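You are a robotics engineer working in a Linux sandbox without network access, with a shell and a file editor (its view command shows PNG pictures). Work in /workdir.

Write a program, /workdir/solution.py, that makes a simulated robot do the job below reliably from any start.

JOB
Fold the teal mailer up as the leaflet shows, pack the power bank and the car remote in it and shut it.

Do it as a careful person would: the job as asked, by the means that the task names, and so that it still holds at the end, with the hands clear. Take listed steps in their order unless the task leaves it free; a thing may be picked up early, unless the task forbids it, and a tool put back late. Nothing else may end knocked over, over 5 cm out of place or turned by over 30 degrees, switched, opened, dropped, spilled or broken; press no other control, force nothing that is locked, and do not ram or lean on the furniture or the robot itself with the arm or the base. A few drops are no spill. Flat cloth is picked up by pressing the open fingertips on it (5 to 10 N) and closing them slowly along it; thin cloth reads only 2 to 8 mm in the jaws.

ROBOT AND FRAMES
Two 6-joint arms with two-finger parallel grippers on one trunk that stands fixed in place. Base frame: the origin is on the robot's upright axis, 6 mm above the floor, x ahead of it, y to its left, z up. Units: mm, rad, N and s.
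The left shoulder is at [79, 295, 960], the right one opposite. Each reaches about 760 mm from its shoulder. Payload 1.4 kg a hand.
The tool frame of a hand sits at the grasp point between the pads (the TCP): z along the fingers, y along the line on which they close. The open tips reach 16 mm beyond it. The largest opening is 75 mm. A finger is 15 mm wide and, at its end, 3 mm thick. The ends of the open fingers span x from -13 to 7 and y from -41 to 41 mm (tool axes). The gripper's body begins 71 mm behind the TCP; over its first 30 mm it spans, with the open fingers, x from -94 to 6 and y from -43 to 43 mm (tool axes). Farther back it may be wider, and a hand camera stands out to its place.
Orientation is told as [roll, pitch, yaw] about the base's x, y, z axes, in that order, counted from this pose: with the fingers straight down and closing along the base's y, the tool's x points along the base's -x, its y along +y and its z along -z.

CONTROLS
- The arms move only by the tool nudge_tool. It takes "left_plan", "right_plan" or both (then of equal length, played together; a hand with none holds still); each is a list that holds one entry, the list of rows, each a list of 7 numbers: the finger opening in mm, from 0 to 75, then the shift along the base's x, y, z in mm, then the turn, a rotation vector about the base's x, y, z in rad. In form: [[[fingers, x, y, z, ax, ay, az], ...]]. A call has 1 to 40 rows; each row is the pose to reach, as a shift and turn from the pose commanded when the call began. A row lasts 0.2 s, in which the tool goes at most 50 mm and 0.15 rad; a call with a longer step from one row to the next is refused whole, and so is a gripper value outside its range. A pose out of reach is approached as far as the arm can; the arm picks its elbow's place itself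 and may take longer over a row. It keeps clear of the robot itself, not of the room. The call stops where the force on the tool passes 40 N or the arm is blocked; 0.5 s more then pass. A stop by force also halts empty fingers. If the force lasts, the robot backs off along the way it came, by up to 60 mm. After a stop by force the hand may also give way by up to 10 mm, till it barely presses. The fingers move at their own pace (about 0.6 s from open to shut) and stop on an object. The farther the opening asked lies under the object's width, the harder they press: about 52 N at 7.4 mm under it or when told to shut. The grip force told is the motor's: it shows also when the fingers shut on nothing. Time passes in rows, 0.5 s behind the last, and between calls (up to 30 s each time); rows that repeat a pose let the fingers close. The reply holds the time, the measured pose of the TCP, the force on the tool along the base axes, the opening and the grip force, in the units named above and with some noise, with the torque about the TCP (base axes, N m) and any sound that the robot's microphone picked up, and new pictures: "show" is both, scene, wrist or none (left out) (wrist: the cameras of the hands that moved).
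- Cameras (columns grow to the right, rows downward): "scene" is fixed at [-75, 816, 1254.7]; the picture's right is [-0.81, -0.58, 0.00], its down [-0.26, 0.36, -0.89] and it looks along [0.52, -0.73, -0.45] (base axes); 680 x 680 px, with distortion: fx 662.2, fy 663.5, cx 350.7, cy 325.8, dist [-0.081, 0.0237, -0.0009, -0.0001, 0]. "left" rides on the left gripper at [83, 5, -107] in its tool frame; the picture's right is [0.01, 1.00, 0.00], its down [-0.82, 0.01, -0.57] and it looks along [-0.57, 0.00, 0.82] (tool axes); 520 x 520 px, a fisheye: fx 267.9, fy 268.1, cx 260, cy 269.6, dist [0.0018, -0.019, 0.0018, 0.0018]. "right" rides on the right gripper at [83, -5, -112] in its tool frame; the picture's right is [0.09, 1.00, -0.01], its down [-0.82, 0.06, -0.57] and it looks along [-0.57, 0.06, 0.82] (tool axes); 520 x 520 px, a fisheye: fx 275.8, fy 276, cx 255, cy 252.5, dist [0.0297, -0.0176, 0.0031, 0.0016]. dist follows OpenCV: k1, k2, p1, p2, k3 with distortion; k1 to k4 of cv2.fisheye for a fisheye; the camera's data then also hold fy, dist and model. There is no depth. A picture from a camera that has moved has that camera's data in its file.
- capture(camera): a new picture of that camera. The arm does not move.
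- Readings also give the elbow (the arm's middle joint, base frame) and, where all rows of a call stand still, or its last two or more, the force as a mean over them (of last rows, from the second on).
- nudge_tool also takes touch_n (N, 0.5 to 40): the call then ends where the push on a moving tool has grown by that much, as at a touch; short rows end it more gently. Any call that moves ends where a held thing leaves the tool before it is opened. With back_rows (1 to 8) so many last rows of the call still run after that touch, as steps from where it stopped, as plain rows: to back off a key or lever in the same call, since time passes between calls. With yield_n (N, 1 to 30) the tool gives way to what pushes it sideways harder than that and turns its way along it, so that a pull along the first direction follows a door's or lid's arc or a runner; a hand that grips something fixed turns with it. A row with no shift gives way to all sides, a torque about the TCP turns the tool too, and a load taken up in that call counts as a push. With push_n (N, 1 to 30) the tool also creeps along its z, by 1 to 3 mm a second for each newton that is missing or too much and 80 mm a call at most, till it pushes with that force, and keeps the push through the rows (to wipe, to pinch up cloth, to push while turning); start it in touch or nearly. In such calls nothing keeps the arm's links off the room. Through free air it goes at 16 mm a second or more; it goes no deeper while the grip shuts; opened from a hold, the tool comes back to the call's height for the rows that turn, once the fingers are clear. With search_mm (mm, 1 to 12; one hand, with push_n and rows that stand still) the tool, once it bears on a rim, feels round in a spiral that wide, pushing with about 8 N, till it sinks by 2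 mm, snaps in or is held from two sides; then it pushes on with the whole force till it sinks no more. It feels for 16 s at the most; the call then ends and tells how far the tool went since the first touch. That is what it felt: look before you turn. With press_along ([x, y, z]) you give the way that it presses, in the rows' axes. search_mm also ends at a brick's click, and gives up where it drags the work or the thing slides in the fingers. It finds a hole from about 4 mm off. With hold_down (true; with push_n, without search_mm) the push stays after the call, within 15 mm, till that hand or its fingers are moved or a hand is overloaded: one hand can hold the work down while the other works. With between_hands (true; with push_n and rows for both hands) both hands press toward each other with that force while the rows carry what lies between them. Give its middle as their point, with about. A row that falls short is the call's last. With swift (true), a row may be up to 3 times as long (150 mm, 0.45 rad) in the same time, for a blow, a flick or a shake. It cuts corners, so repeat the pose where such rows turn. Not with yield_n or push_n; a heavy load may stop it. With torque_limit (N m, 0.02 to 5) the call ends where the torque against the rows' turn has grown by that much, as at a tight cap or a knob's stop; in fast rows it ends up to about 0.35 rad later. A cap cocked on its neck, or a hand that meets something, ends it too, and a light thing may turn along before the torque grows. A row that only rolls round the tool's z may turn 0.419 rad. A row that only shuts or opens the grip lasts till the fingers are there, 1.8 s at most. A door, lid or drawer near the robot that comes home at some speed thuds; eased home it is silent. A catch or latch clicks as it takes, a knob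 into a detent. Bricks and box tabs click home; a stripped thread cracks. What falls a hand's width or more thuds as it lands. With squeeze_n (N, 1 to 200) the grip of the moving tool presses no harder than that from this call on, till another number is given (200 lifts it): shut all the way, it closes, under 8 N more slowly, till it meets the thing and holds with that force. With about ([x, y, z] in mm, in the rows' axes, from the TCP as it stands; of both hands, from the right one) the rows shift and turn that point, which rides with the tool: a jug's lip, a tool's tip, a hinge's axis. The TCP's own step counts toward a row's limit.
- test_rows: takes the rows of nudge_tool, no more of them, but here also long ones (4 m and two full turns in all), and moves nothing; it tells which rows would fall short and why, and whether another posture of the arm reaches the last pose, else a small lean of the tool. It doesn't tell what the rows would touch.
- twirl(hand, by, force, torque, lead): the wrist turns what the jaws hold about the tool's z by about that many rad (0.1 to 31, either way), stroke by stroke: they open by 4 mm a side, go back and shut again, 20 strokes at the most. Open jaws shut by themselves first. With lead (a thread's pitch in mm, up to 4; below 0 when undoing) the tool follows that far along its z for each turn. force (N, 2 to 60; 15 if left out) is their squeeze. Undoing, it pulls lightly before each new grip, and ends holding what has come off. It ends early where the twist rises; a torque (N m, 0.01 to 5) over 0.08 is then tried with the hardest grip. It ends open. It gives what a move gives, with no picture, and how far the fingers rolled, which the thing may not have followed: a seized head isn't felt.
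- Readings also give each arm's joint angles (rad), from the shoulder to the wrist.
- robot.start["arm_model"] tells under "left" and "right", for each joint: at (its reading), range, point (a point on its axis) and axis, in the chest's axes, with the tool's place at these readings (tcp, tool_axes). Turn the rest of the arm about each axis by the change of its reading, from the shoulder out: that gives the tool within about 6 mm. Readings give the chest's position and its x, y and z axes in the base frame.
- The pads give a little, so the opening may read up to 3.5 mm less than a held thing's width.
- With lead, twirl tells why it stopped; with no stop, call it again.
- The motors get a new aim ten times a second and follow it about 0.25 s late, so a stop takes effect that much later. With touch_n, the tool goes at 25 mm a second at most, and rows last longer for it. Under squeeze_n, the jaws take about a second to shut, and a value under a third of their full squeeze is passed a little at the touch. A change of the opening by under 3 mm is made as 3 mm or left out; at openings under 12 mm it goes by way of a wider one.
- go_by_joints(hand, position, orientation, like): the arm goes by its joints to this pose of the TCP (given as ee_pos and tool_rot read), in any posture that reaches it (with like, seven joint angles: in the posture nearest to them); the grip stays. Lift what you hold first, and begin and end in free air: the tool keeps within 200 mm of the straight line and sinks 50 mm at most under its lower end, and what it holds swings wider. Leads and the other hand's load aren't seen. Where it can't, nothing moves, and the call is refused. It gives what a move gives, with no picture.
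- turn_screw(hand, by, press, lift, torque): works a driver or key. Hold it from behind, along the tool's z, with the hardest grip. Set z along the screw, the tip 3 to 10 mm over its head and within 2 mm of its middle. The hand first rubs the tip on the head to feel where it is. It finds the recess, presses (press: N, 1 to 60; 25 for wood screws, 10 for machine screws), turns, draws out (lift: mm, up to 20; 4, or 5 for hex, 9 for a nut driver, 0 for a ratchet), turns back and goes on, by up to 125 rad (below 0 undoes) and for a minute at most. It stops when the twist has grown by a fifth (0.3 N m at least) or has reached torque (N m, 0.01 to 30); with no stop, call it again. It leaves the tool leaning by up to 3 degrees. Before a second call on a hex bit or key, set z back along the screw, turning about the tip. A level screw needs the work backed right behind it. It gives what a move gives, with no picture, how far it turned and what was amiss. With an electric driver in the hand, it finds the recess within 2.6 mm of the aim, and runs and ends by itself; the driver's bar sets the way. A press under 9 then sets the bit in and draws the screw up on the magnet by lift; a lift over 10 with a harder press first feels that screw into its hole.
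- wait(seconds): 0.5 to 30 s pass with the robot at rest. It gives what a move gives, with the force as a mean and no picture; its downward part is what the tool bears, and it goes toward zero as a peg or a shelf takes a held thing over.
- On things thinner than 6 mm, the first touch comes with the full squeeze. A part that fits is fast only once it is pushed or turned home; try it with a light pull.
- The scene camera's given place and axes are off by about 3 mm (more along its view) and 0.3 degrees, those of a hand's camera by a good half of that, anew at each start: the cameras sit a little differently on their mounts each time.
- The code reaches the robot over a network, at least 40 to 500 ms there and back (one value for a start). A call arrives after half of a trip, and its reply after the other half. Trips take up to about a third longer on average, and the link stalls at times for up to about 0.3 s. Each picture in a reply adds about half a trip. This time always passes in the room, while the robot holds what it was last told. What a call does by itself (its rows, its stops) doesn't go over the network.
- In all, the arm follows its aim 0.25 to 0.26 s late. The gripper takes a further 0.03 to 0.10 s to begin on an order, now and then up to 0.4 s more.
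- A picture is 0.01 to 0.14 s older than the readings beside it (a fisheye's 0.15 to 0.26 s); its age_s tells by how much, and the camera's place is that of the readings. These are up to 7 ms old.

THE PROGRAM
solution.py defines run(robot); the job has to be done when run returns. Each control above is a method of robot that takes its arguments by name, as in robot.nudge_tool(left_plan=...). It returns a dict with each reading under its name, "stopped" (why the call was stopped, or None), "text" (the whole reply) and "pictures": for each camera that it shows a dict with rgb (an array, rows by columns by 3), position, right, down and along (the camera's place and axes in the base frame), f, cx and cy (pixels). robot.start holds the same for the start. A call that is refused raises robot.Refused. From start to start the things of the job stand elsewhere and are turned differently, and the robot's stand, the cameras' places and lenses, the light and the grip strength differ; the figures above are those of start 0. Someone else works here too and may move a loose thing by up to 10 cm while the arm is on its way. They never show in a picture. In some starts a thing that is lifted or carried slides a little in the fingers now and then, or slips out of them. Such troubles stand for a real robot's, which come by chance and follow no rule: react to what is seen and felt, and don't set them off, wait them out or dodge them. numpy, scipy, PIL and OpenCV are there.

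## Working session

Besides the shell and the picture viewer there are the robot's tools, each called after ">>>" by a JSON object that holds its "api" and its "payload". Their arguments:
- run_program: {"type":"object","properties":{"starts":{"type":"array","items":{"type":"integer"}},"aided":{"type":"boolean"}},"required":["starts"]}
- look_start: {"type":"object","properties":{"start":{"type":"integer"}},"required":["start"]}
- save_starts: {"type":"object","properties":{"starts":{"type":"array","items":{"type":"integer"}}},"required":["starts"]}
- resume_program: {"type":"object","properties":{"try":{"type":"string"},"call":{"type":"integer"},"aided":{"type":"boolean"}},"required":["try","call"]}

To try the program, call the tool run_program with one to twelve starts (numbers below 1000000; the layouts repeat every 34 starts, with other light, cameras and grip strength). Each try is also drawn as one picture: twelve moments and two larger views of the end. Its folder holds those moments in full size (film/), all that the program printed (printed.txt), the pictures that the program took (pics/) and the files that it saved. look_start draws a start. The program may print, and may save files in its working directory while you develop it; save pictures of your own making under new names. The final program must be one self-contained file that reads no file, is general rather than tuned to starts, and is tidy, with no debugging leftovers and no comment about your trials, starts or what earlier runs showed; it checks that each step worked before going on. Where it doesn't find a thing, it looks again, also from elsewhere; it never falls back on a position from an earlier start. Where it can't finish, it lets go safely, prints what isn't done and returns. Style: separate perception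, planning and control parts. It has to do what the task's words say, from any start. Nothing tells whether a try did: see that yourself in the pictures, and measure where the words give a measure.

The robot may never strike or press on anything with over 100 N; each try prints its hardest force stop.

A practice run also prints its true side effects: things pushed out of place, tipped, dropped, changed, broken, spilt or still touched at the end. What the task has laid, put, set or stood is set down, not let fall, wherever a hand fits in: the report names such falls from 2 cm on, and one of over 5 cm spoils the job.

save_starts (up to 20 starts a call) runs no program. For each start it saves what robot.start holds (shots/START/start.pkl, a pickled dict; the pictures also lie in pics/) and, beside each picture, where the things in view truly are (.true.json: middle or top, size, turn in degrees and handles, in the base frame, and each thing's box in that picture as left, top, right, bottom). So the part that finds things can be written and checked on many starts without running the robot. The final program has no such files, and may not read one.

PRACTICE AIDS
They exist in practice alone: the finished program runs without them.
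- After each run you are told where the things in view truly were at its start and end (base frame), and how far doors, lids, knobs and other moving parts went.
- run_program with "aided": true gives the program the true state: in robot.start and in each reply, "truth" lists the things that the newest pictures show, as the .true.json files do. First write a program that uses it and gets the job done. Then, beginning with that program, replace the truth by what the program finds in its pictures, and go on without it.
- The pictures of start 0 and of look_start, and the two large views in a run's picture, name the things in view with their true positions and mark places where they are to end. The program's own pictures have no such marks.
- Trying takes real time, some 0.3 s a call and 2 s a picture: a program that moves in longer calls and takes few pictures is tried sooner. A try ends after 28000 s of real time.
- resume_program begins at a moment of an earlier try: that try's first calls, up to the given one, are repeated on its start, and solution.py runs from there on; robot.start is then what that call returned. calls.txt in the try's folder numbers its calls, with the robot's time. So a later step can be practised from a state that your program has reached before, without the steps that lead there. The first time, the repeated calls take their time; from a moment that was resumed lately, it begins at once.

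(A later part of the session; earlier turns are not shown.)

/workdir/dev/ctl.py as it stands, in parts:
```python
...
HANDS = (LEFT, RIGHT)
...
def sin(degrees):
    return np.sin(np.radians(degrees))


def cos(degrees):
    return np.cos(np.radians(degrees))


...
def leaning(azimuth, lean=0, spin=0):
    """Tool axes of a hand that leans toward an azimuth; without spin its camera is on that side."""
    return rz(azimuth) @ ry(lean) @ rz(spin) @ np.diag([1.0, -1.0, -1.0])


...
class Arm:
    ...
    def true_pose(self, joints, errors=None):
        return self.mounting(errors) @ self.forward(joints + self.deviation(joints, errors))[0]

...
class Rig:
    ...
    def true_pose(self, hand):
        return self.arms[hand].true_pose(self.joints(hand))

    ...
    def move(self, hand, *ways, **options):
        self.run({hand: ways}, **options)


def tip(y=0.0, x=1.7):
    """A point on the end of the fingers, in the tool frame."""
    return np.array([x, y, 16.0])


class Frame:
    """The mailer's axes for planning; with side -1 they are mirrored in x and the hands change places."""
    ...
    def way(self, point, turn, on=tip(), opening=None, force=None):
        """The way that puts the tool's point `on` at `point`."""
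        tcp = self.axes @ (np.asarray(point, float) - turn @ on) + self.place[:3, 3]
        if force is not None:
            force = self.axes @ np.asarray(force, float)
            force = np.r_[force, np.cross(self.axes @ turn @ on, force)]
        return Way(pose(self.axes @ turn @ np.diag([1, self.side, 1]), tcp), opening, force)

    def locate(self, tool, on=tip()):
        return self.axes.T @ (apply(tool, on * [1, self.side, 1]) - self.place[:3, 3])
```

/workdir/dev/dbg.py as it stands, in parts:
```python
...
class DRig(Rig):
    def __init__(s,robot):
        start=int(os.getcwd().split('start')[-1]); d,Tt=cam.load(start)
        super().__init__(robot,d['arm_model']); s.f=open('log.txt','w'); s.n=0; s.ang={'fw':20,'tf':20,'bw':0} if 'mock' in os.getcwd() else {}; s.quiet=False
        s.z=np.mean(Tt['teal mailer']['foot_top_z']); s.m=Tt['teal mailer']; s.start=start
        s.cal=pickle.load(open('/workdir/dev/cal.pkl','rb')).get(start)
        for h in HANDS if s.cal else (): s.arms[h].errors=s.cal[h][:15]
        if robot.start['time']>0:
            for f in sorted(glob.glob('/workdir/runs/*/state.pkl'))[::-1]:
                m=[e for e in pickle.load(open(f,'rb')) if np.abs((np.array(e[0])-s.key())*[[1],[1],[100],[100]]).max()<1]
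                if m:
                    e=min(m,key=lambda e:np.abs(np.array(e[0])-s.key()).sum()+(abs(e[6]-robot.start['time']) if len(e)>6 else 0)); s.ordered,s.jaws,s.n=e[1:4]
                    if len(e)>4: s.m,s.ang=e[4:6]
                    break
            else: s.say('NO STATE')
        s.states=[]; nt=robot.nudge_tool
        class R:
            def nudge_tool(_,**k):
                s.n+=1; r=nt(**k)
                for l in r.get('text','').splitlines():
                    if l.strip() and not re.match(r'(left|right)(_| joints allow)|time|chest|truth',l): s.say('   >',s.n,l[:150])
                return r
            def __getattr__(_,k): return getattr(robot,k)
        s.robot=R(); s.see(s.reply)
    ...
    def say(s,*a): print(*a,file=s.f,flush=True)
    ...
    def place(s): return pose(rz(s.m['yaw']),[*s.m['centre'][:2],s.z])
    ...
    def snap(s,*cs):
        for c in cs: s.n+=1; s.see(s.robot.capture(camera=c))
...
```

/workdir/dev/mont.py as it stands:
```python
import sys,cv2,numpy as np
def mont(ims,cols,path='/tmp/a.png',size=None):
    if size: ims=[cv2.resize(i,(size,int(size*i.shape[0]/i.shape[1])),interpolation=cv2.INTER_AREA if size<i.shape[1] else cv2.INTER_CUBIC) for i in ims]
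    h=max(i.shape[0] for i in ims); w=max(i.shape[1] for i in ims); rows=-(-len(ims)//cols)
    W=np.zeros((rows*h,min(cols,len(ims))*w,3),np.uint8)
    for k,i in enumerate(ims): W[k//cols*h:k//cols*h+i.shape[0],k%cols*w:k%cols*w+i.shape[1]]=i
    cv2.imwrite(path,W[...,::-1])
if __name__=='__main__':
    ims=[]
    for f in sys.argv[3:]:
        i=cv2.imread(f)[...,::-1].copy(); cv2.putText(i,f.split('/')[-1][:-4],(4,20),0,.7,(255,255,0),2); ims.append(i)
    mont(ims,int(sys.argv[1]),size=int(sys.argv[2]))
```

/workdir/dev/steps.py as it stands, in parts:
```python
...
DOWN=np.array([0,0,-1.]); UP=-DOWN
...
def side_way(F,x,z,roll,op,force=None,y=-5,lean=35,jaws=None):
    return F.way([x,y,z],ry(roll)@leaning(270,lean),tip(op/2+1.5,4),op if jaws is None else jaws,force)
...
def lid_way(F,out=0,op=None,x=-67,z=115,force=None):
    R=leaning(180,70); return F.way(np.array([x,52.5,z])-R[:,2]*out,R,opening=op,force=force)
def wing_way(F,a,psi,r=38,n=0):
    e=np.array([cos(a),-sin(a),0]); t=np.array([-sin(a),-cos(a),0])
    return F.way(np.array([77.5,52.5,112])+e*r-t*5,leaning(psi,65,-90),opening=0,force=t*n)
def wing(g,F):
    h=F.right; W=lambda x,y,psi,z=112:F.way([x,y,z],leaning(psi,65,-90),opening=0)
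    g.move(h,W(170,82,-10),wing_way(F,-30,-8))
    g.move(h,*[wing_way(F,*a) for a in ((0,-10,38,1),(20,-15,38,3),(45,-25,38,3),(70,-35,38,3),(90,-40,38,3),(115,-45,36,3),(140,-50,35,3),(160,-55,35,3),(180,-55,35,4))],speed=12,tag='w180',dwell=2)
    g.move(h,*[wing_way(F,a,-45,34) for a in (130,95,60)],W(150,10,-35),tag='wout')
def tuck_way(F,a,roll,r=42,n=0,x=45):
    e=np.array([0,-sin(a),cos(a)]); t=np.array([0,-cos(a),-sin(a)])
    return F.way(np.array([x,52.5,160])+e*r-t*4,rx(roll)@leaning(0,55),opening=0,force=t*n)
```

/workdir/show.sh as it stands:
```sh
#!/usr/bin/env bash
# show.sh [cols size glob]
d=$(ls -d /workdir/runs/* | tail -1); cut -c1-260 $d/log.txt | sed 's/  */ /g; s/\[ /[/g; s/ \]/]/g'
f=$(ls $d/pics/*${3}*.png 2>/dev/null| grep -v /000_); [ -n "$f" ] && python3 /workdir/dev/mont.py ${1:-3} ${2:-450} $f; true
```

View /tmp/a.png

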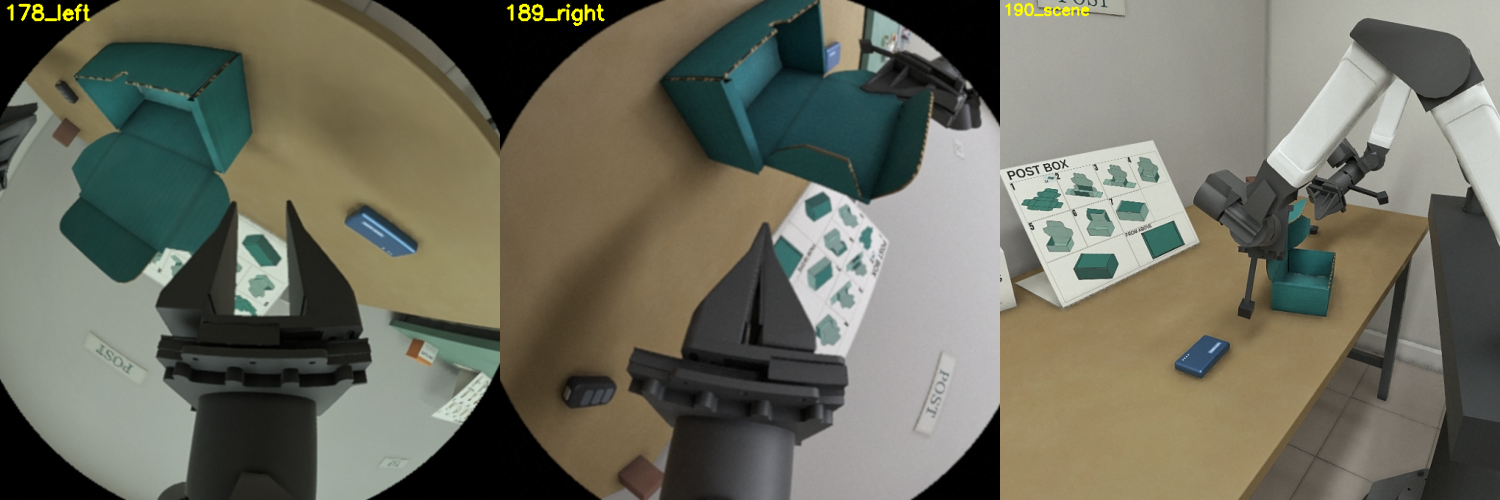

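```bash
cd /workdir; cat >> dev/steps.py <<'EOF'
def top_press(g,F):
    h=F.right; T=lambda z,f=0,y=-5:F.way([83,y,z],leaning(270,35),tip(0,7),6,DOWN*f)
    g.move(h,side_way(F,70,70,0,30,y=-30),T(72,y=-15),dwell=2)
    g.move(h,T(61),T(60,10),speed=6,tag='top10'); g.move(h,T(60,18),speed=6,tag='top18'); g.move(h,T(60,25),speed=6,tag='top25')
    g.move(h,T(62),T(80),side_way(F,150,110,30,30,y=-30),tag='out')
def tuck(g,G):
    R=G.right
    g.move(R,G.way([170,0,220],leaning(-10,55),opening=0),tuck_way(G,-15,0,x=130),tuck_way(G,-15,0),tag='tuck0')
    g.move(R,*[tuck_way(G,a,b,n=n) for a,b,n in ((15,0,2),(40,5,4),(65,10,4),(90,20,4),(115,35,4),(140,50,4))],speed=12,tag='tuck140',dwell=1)
    g.move(R,*[tuck_way(G,a,b) for a,b in ((110,35),(80,20),(50,10))],tuck_way(G,50,10,x=170),tag='tout')
EOF
cat > solution.py <<'EOF'
import sys; sys.path.insert(0,'/workdir/dev')
from dbg import *
from steps import *
def run(robot):
  g=DRig(robot); L,R=HANDS
  try:
    F=Frame(g.place(),-1); G=Frame(g.place())
    top_press(g,G); top_press(g,F)
    F=Frame(g.place(),-1); G=Frame(g.place())
    g.move(L,lid_way(G,110,50),lid_way(G,70)); g.move(L,lid_way(G),speed=15); g.move(L,lid_way(G,op=0,force=DOWN*3),dwell=3,tag='lid')
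    T=lambda a,r=42,n=0,x=50:G.way(np.array([x,52.5,160])+np.array([0,-sin(a),cos(a)])*r-np.array([0,-cos(a),-sin(a)])*5,leaning(np.interp(a,[0,60,140],[0,-10,-55]),45,np.interp(a,[60,140],[-90,-45])),opening=0,force=np.array([0,-cos(a),-sin(a)])*n)
    g.move(R,G.way([170,0,220],leaning(-10,45,-90),opening=0),T(-10,x=130),T(-10),tag='tuck0')
    g.move(R,*[T(a,n=n) for a,n in ((15,2),(40,4),(65,4),(90,4),(115,4),(140,4))],speed=12,tag='tuck140',dwell=1)
    g.move(R,*[T(a) for a in (110,80,50)],T(50,x=170),tag='tout')
    wing(g,G)
    g.move(R,*[wing_way(G,*a) for a in ((70,-35,38),(115,-45,36,1),(150,-50,35,2))],tag='again'); g.snap(R)
  except Halted as e: g.say('HALT',e)
EOF
python dev/mock.py 51:135
```

```text
mock ok, 44 s [] ['19 wout r e[0 0 0] F', '20 again r e[0 3 4] ']
```

```bash
cd /workdir; python - <<'EOF'
s=open('solution.py').read()
a=s.index("    g.move(R,*[wing_way(G,*a) for a in ((70"); b=s.index('  except')
s=s[:a]+'''    F=Frame(g.place(),-1); G=Frame(g.place())
    K=lambda x,op,jaws=None:F.way([x,56+op/8,112+(-45-x)*.2],leaning(180,70),tip(op/2+1.5),op if jaws is None else jaws)
    g.move(R,K(-120,35),K(-90,35)); g.move(R,K(-45,35),K(-45,20),speed=12,tag='fork'); g.move(R,K(-45,8,0),dwell=5,squeeze_n=25,tag='pinch')
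    g.move(L,lid_way(G,op=30),dwell=2); g.move(L,lid_way(G,90),tag='loff'); F=Frame(g.place(),-1)
    wing(g,F); g.snap(L)
    g.move(R,K(-45,35),dwell=2,squeeze_n=200); g.move(R,K(-90,35),K(-150,35),tag='roff'); g.snap(R,'scene')
'''+s[b:]
open('solution.py','w').write(s)
EOF
python dev/mock.py 51:135
```

```text
mock ok, 67 s [] ['27 wout l e[0 0 0] F', '30 roff r e[0 0 0] F']
```

>>> {"api": "resume_program", "payload": {"try": "051_start27", "call": 135, "aided": true}}

```text
start 27: the program ran to its end; ended at 370 s after 32 calls; force stops 0; side effects: none; picture: runs/052_start27/film.png
truly, at the start (base frame, mm): teal mailer middle [452.0, -17.0, 734.0], turned -91.0 degrees; power bank middle [521.0, 287.0, 740.0], turned -98.0 degrees; teal mailer inside top [456.0, -17.0, 735.0], turned -91.0 degrees; car remote middle [495.0, -349.0, 741.0], turned -1.0 degrees; teal mailer left front ear middle [373.0, 91.0, 734.0], turned to -0.0 degrees (shut 90.0, open 0.0); teal mailer front wall middle [371.0, -17.0, 734.0], turned to 0.0 degrees (shut 90.0, open 0.0); teal mailer left outer wall middle [453.0, 100.0, 734.0], turned to -0.0 degrees (shut 90.0, open 0.0); teal mailer left wall top middle [454.0, 132.0, 734.0], turned to 0.0 degrees (shut 90.0, open 0.0); teal mailer right front ear middle [371.0, -124.0, 734.0], turned to -0.0 degrees (shut 90.0, open 0.0); teal mailer left inner wall middle [454.0, 164.0, 734.0], turned to 0.0 degrees (shut 90.0, open 0.0); teal mailer right outer wall middle [451.0, -135.0, 734.0], turned to -0.0 degrees (shut 90.0, open 0.0); teal mailer right wall top middle [451.0, -167.0, 734.0], turned to 0.0 degrees (shut 90.0, open 0.0); teal mailer right inner wall middle [450.0, -199.0, 734.0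], turned to 0.0 degrees (shut 90.0, open 0.0); teal mailer left back ear middle [533.0, 90.0, 734.0], turned to 0.0 degrees (shut 90.0, open 0.0); teal mailer back wall middle [534.0, -18.0, 734.0], turned to -0.0 degrees (shut 90.0, open 0.0); teal mailer right back ear middle [531.0, -126.0, 734.0], turned to 0.0 degrees (shut 90.0, open 0.0)
truly, at the end (base frame, mm): teal mailer middle [420.0, 24.0, 734.0], turned -92.0 degrees; power bank middle [521.0, 287.0, 740.0], turned -98.0 degrees; teal mailer inside top [424.0, 24.0, 735.0], turned -92.0 degrees; car remote middle [495.0, -349.0, 741.0], turned -1.0 degrees; teal mailer left lid wing middle [455.0, 101.0, 843.0], turned to 86.8 degrees (shut 90.0, open 0.0); teal mailer left wall top middle [423.0, 109.0, 792.0], turned to 83.8 degrees (shut 90.0, open 0.0); teal mailer left outer wall middle [423.0, 112.0, 763.0], turned to 89.5 degrees (shut 90.0, open 0.0); teal mailer right lid wing middle [451.0, -49.0, 843.0], turned to 105.5 degrees (shut 90.0, open 0.0); teal mailer left front ear middle [393.0, 110.0, 762.0], turned to 89.4 degrees (shut 90.0, open 0.0); teal mailer left inner wall middle [423.0, 105.0, 764.0], turned to 95.4 degrees (shut 90.0, open 0.0); teal mailer right wall top middle [416.0, -106.0, 778.0], turned to 52.8 degrees (shut 90.0, open 0.0); teal mailer right inner wall middle [417.0, -79.0, 792.0], turned to 60.9 degrees (shut 90.0, open 0.0); teal mailer right back ear middle [448.0, -64.0, 762.0], turned to 84.6 degrees (shut 90.0, open 0.0); teal mailer right outer wall middle [417.0, -85.0, 754.0], turned to 44.2 degrees (shut 90.0, open 0.0); teal mailer lid middle [474.0, 22.0, 843.0], turned to 0.9 degrees (shut 90.0, open 0.0); teal mailer right front ear middle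 [388.0, -62.0, 762.0], turned to 84.7 degrees (shut 90.0, open 0.0)
truly, parts that move: teal mailer left front ear turns from 90 (shut) to 0 (open) degrees: -0 at the start, -0 to 89.9 on the way, 89.4 at the end; teal mailer front wall turns from 90 (shut) to 0 (open) degrees: 0 at the start, 0 to 89.1 on the way, 89.1 at the end; teal mailer left outer wall turns from 90 (shut) to 0 (open) degrees: -0 at the start, -0 to 90.4 on the way, 89.5 at the end; teal mailer left wall top turns from 90 (shut) to 0 (open) degrees: 0 at the start, 0 to 83.8 on the way, 83.8 at the end; teal mailer right front ear turns from 90 (shut) to 0 (open) degrees: -0 at the start, -0 to 89.6 on the way, 84.7 at the end; teal mailer left inner wall turns from 90 (shut) to 0 (open) degrees: 0 at the start, 0 to 96.9 on the way, 95.4 at the end; teal mailer right outer wall turns from 90 (shut) to 0 (open) degrees: -0 at the start, -0 to 90.1 on the way, 44.2 at the end; teal mailer right wall top turns from 90 (shut) to 0 (open) degrees: 0 at the start, 0 to 98.3 on the way, 52.8 at the end
```

```bash
cd /workdir; bash show.sh 3 500
```

```text
137 top10 r e[1 -4 -2] F[1 -4 10] o5/0 |412 8 734 y-88 t0| riw=106 bw=90 rwt=70 row=90 rbe=90 fw=89 rfe=90 lbe=89 tf=18 low=90 lfe=89 lwt=84 liw=95
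138 top18 r e[2 -6 -3] F[-1 -1 17] o5/0 |412 8 734 y-88 t0|
139 top25 r e[3 -9 -5] F[0 1 18] o5/0 |412 8 734 y-88 t0|
140 out r e[0 -2 -1] F[-1 1 0] o30/0 |412 9 734 y-88 t0| bw=88
142 top10 l e[-1 -3 -2] F[1 -1 13] o5/0 |412 9 734 y-88 t0|
143 top18 l e[-2 -5 -3] F[2 -1 15] o5/0 |412 9 734 y-88 t0|
144 top25 l e[-2 -7 -5] F[1 0 20] o5/0 |412 9 734 y-88 t0|
145 out l e[-2 1 0] F[0 3 -1] o30/0 |412 9 734 y-88 t0|
148 lid l e[-3 1 -2] F[0 -1 3] o2/54 |411 9 734 y-87 t0|
149 tuck0 r e[0 1 0] F[1 -5 -1] o0/41 |411 9 734 y-87 t0|
150 tuck140 r e[1 7 6] F[1 -2 6] o0/41 |406 9 739 y-86 t5| l=6 tf=133
151 tout r e[0 1 -1] F[0 -2 -1] o0/41 |406 9 738 y-87 t4| tf=69
153 w180 r e[3 5 3] F[1 -4 0] o0/42 |418 10 734 y-85 t0| l=2 rlw=169 llw=-2
154 wout r e[1 -1 1] F[0 -1 0] o0/41 |417 10 734 y-85 t0| rlw=88
156 fork r e[2 -3 -1] F[2 -4 1] o20/0 |417 11 734 y-86 t0| riw=62 rwt=54 row=54 rbe=86 rlw=152
157 pinch r e[3 -2 0] F[2 -2 -1] o6/27 |416 11 734 y-86 t0| row=51 l=0 rlw=172 tf=54
159 loff l e[-1 1 -3] F[1 -2 0] o30/0 |415 12 734 y-87 t0| rfe=86
161 w180 l e[-4 6 2] F[-1 -3 2] o0/42 |423 16 735 y-91 t1| llw=168
162 wout l e[2 0 0] F[1 -1 0] o0/41 |423 16 735 y-91 t1| llw=87
165 roff r e[1 1 1] F[-1 -3 0] o35/0 |420 24 734 y-92 t0| riw=61 row=44 rlw=106
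```

```bash
cd /workdir; cp solution.py dev/exp52.py; cat > solution.py <<'EOF'
import sys; sys.path.insert(0,'/workdir/dev')
from dbg import *
from steps import *
def run(robot):
  g=DRig(robot); L,R=HANDS
  try:
    G=Frame(g.place()); S=lambda *a,**k:side_way(G,*a,**k)
    def go(*w,**k):
      g.move(R,S(*w,**k),speed=6,dwell=1); a=g.ang; r=g.reply; o,t,i=a['row'],a['rwt'],a['riw']
      g.say(g.n,w[:4],G.locate(g.true_pose(R),tip(r['right_opening']/2+1.5,4)).round(),'o%.1f/%.0f Fz%.0f'%(r['right_opening'],r['right_grip_force'],r['right_force'][2]),o,t,i,'tab x%.1f z%.1f'%(88.3+58*cos(o)+6.9*cos(o+t)+59*cos(o+t+i),58*sin(o)+6.9*sin(o+t)+59*sin(o+t+i)))
    for x,op in ((73,19),(76,16),(79,13)): go(x,24,-4,op)
    for z in (20,16,12): go(79,z,-4,13,[0,0,-3])
    go(81,10,-4,10,[0,0,-5]); go(81,8,-4,10,[0,0,-12]); go(70,15,-4,30)
  except Halted as e: g.say('HALT',e)
EOF
python - <<'EOF'
s=open('/workdir/dev/dbg.py').read()
s=s.replace("s.ang={'fw':20,'tf':20,'bw':0} if","s.ang=__import__('collections').defaultdict(lambda:20) if")
open('/workdir/dev/dbg.py','w').write(s)
EOF
python dev/mock.py 51:133
```

```text
mock ok, 11 s [] ['8 (81, 8, -4, 10) [ ', '9 (70, 15, -4, 30) [']
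```

>>> {"api": "resume_program", "payload": {"try": "051_start27", "call": 133, "aided": true}}

```text
start 27: the program ran to its end; ended at 309 s after 7 calls; force stops 0; side effects: post box right side is still touched; post box right inner is still touched; post box left side is still touched; post box left inner is still touched; picture: runs/053_start27/film.png
truly, at the start (base frame, mm): teal mailer middle [452.0, -17.0, 734.0], turned -91.0 degrees; power bank middle [521.0, 287.0, 740.0], turned -98.0 degrees; teal mailer inside top [456.0, -17.0, 735.0], turned -91.0 degrees; car remote middle [495.0, -349.0, 741.0], turned -1.0 degrees; teal mailer left front ear middle [373.0, 91.0, 734.0], turned to -0.0 degrees (shut 90.0, open 0.0); teal mailer front wall middle [371.0, -17.0, 734.0], turned to 0.0 degrees (shut 90.0, open 0.0); teal mailer left outer wall middle [453.0, 100.0, 734.0], turned to -0.0 degrees (shut 90.0, open 0.0); teal mailer left wall top middle [454.0, 132.0, 734.0], turned to 0.0 degrees (shut 90.0, open 0.0); teal mailer right front ear middle [371.0, -124.0, 734.0], turned to -0.0 degrees (shut 90.0, open 0.0); teal mailer left inner wall middle [454.0, 164.0, 734.0], turned to 0.0 degrees (shut 90.0, open 0.0); teal mailer right outer wall middle [451.0, -135.0, 734.0], turned to -0.0 degrees (shut 90.0, open 0.0); teal mailer right wall top middle [451.0, -167.0, 734.0], turned to 0.0 degrees (shut 90.0, open 0.0); teal mailer right inner wall middle [450.0, -199.0, 734.0], turned to 0.0 degrees (shut 90.0, open 0.0); teal mailer left back ear middle [533.0, 90.0, 734.0], turned to 0.0 degrees (shut 90.0, open 0.0); teal mailer back wall middle [534.0, -18.0, 734.0], turned to -0.0 degrees (shut 90.0,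 open 0.0); teal mailer right back ear middle [531.0, -126.0, 734.0], turned to 0.0 degrees (shut 90.0, open 0.0)
truly, at the end (base frame, mm): teal mailer middle [410.0, 8.0, 734.0], turned -89.0 degrees; power bank middle [521.0, 287.0, 740.0], turned -98.0 degrees; car remote middle [495.0, -349.0, 741.0], turned -1.0 degrees; teal mailer right inner wall middle [411.0, -73.0, 766.0], turned to 107.5 degrees (shut 90.0, open 0.0); teal mailer left inner wall middle [408.0, 89.0, 764.0], turned to 96.4 degrees (shut 90.0, open 0.0); teal mailer right outer wall middle [411.0, -81.0, 763.0], turned to 89.8 degrees (shut 90.0, open 0.0); teal mailer left outer wall middle [408.0, 96.0, 763.0], turned to 90.0 degrees (shut 90.0, open 0.0); teal mailer right front ear middle [381.0, -78.0, 762.0], turned to 89.5 degrees (shut 90.0, open 0.0); teal mailer left front ear middle [378.0, 92.0, 762.0], turned to 89.5 degrees (shut 90.0, open 0.0); teal mailer left wall top middle [408.0, 92.0, 792.0], turned to 84.1 degrees (shut 90.0, open 0.0); teal mailer right wall top middle [411.0, -77.0, 793.0], turned to 70.4 degrees (shut 90.0, open 0.0); teal mailer right back ear middle [442.0, -77.0, 762.0], turned to 89.5 degrees (shut 90.0, open 0.0); teal mailer front wall middle [357.0, 7.0, 762.0], turned to 89.0 degrees (shut 90.0, open 0.0); teal mailer left lid wing middle [464.0, 107.0, 843.0], turned to 1.2 degrees (shut 90.0, open 0.0); teal mailer right lid wing middle [468.0, -89.0, 843.0], turned to 0.1 degrees (shut 90.0, open 0.0); teal mailer back wall middle [463.0, 9.0, 763.0], turned to 87.5 degrees (shut 90.0, open 0.0)
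truly, parts that move: teal mailer left front ear turns from 90 (shut) to 0 (open) degrees: -0 at the start, -0 to 89.9 on the way, 89.5 at the end; teal mailer front wall turns from 90 (shut) to 0 (open) degrees: 0 at the start, 0 to 89 on the way, 89 at the end; teal mailer left outer wall turns from 90 (shut) to 0 (open) degrees: -0 at the start, -0 to 90.4 on the way, 90 at the end; teal mailer left wall top turns from 90 (shut) to 0 (open) degrees: 0 at the start, 0 to 84.1 on the way, 84.1 at the end; teal mailer right front ear turns from 90 (shut) to 0 (open) degrees: -0 at the start, -0 to 90 on the way, 89.5 at the end; teal mailer left inner wall turns from 90 (shut) to 0 (open) degrees: 0 at the start, 0 to 96.9 on the way, 96.4 at the end; teal mailer right outer wall turns from 90 (shut) to 0 (open) degrees: -0 at the start, -0 to 90.4 on the way, 89.8 at the end; teal mailer right wall top turns from 90 (shut) to 0 (open) degrees: 0 at the start, 0 to 98.3 on the way, 70.4 at the end
```

```bash
cd /workdir; bash show.sh 3 500
```

```text
134 (73, 24, -4, 19) [67. -2. 25.] o20.4/14 Fz0 90.4 89.5 72.3 tab x63.0 z1.8
 > 135 stopped in row 2 (right hand): the held thing left the tool; the commanded pose is now the measured one
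136 (76, 24, -4, 16) [76. -5. 24.] o15.6/0 Fz-0 89.8 69.8 108.3 tab x79.9 z1.4
137 (79, 24, -4, 13) [79. -5. 24.] o12.7/0 Fz0 89.8 70.4 107.6 tab x79.7 z1.4
138 (79, 20, -4, 13) [79. -7. 19.] o12.7/0 Fz1 89.8 70.4 107.5 tab x79.6 z1.4
139 (79, 16, -4, 13) [79. -7. 18.] o12.7/0 Fz1 89.8 70.4 107.5 tab x79.6 z1.4
 > 140 right hand out of reach, approached as far as the arm can: row 1 (row 1: the arm would meet the other arm; short by 4.0 mm and 0.0 rad)
HALT right hand out of reach, approached as far as the arm can row 1 (row 1: the arm would meet the other arm; short by 4.0 mm and 0.0 rad)
```

```bash
cd /workdir; python - <<'EOF'
s=open('solution.py').read()
a=s.index("    for x,op in"); b=s.index('  except')
s=s[:a]+'''    g.move(R,S(78,26,0,14),squeeze_n=4)
    go(79,26,0,10,jaws=0); go(79,26,0,10,jaws=0)
    for z,f in ((24,4),(20,7),(16,9)): go(79,z,0,10,[0,0,-f],jaws=0)
    go(78,12,0,12,[0,0,-4],jaws=20); go(74,14,0,20); go(74,14,0,20)
    top_press(g,G)
'''+s[b:]
open('solution.py','w').write(s)
EOF
python dev/mock.py 53:137
```

```text
mock ok, 20 s [] ['13 top25 r e[ 21 -44', '14 out r e[0 0 0] F[']
```

>>> {"api": "resume_program", "payload": {"try": "053_start27", "call": 137, "aided": true}}

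```text
start 27: the program ran to its end; ended at 325 s after 14 calls; force stops 0; side effects: post box left side is still touched; post box left inner is still touched; picture: runs/054_start27/film.png
truly, at the start (base frame, mm): teal mailer middle [452.0, -17.0, 734.0], turned -91.0 degrees; power bank middle [521.0, 287.0, 740.0], turned -98.0 degrees; teal mailer inside top [456.0, -17.0, 735.0], turned -91.0 degrees; car remote middle [495.0, -349.0, 741.0], turned -1.0 degrees; teal mailer left front ear middle [373.0, 91.0, 734.0], turned to -0.0 degrees (shut 90.0, open 0.0); teal mailer front wall middle [371.0, -17.0, 734.0], turned to 0.0 degrees (shut 90.0, open 0.0); teal mailer left outer wall middle [453.0, 100.0, 734.0], turned to -0.0 degrees (shut 90.0, open 0.0); teal mailer left wall top middle [454.0, 132.0, 734.0], turned to 0.0 degrees (shut 90.0, open 0.0); teal mailer right front ear middle [371.0, -124.0, 734.0], turned to -0.0 degrees (shut 90.0, open 0.0); teal mailer left inner wall middle [454.0, 164.0, 734.0], turned to 0.0 degrees (shut 90.0, open 0.0); teal mailer right outer wall middle [451.0, -135.0, 734.0], turned to -0.0 degrees (shut 90.0, open 0.0); teal mailer right wall top middle [451.0, -167.0, 734.0], turned to 0.0 degrees (shut 90.0, open 0.0); teal mailer right inner wall middle [450.0, -199.0, 734.0], turned to 0.0 degrees (shut 90.0, open 0.0); teal mailer left back ear middle [533.0, 90.0, 734.0], turned to 0.0 degrees (shut 90.0, open 0.0); teal mailer back wall middle [534.0, -18.0, 734.0], turned to -0.0 degrees (shut 90.0, open 0.0); teal mailer right back ear middle [531.0, -126.0, 734.0], turned to 0.0 degrees (shut 90.0, open 0.0)
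truly, at the end (base frame, mm): teal mailer middle [408.0, 7.0, 734.0], turned -89.0 degrees; power bank middle [521.0, 287.0, 740.0], turned -98.0 degrees; car remote middle [495.0, -349.0, 741.0], turned -1.0 degrees; teal mailer left inner wall middle [406.0, 89.0, 764.0], turned to 96.3 degrees (shut 90.0, open 0.0); teal mailer left outer wall middle [406.0, 95.0, 763.0], turned to 90.1 degrees (shut 90.0, open 0.0); teal mailer left front ear middle [376.0, 91.0, 762.0], turned to 89.6 degrees (shut 90.0, open 0.0); teal mailer left wall top middle [406.0, 92.0, 792.0], turned to 84.2 degrees (shut 90.0, open 0.0); teal mailer left back ear middle [436.0, 93.0, 762.0], turned to 89.6 degrees (shut 90.0, open 0.0); teal mailer front wall middle [356.0, 6.0, 762.0], turned to 89.2 degrees (shut 90.0, open 0.0); teal mailer left lid wing middle [459.0, 106.0, 843.0], turned to 1.2 degrees (shut 90.0, open 0.0); teal mailer back wall middle [461.0, 8.0, 763.0], turned to 88.9 degrees (shut 90.0, open 0.0); teal mailer right wall top middle [410.0, -78.0, 792.0], turned to 83.9 degrees (shut 90.0, open 0.0); teal mailer right lid wing middle [465.0, -90.0, 843.0], turned to 0.1 degrees (shut 90.0, open 0.0); teal mailer right front ear middle [381.0, -79.0, 762.0], turned to 89.4 degrees (shut 90.0, open 0.0); teal mailer right outer wall middle [411.0, -82.0, 763.0], turned to 89.5 degrees (shut 90.0, open 0.0); teal mailer right inner wall middle [410.0, -75.0, 764.0], turned to 95.4 degrees (shut 90.0, open 0.0)
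truly, parts that move: teal mailer left front ear turns from 90 (shut) to 0 (open) degrees: -0 at the start, -0 to 89.9 on the way, 89.6 at the end; teal mailer front wall turns from 90 (shut) to 0 (open) degrees: 0 at the start, 0 to 89.2 on the way, 89.2 at the end; teal mailer left outer wall turns from 90 (shut) to 0 (open) degrees: -0 at the start, -0 to 90.4 on the way, 90.1 at the end; teal mailer left wall top turns from 90 (shut) to 0 (open) degrees: 0 at the start, 0 to 84.2 on the way, 84.2 at the end; teal mailer right front ear turns from 90 (shut) to 0 (open) degrees: -0 at the start, -0 to 90 on the way, 89.4 at the end; teal mailer left inner wall turns from 90 (shut) to 0 (open) degrees: 0 at the start, 0 to 96.8 on the way, 96.3 at the end; teal mailer right outer wall turns from 90 (shut) to 0 (open) degrees: -0 at the start, -0 to 90.4 on the way, 89.5 at the end; teal mailer right wall top turns from 90 (shut) to 0 (open) degrees: 0 at the start, 0 to 98.3 on the way, 83.9 at the end
```

```bash
cd /workdir; bash show.sh 3 500
```

```text
139 (79, 26, 0, 10) [80. -6. 25.] o8.9/28 Fz0 89.9 73.4 106.8 tab x81.9 z1.0
140 (79, 26, 0, 10) [80. -6. 25.] o8.9/29 Fz1 89.9 73.4 106.8 tab x81.9 z1.0
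141 (79, 24, 0, 10) [80. -7. 24.] o8.9/30 Fz9 89.9 73.4 106.8 tab x81.9 z1.0
142 (79, 20, 0, 10) [81. -6. 23.] o8.9/29 Fz21 90.3 73.9 106.3 tab x81.9 z0.9
 > 143 heard: click, click
143 (79, 16, 0, 10) [82. -7. 20.] o8.9/30 Fz27 90.4 80.2 100.2 tab x81.9 z0.1
144 (78, 12, 0, 12) [78. -12. 7.] o19.9/0 Fz1 89.6 81.2 98.0 tab x80.7 z0.1
145 (74, 14, 0, 20) [74. -7. 13.] o19.9/0 Fz-1 89.6 81.2 98.0 tab x80.7 z0.1
146 (74, 14, 0, 20) [74. -7. 13.] o19.9/0 Fz-1 89.6 81.2 98.0 tab x80.7 z0.1
148 top10 r e[2 -4 -2] F[0 -1 10] o5/0 |408 7 734 y-89 t0| riw=98 bw=89 rwt=81 row=90 rbe=90 fw=89 rfe=90 lbe=90 tf=18 low=90 lfe=90 lwt=84 liw=96
149 top18 r e[3 -6 -4] F[-2 1 12] o5/0 |408 7 734 y-89 t0|
150 top25 r e[4 -8 -6] F[0 -1 20] o5/0 |408 7 734 y-89 t0| rwt=83
151 out r e[0 0 -2] F[0 3 0] o30/0 |408 7 734 y-89 t0| riw=95
```

```bash
cd /workdir && ls && ls dev && wc -l dev/*.py
```

```text
dev
geo.py
pics
runs
shots
show.sh
solution.py
start0
summ.py
__pycache__
cal.pkl
cal0.py
cam.py
ctl.py
dbg.py
exp.py
exp52.py
flat.py
lib.py
mock.py
mont.py
see.py
steps.py
t1.py
t2.py
t3.py
t4.py
truecal.py
   13 dev/cal0.py
   31 dev/cam.py
  262 dev/ctl.py
   60 dev/dbg.py
   41 dev/exp.py
   22 dev/exp52.py
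   48 dev/flat.py
   99 dev/lib.py
   43 dev/mock.py
   12 dev/mont.py
  248 dev/see.py
  110 dev/steps.py
   31 dev/t1.py
   42 dev/t2.py
   24 dev/t3.py
   26 dev/t4.py
   18 dev/truecal.py
 1130 total
```

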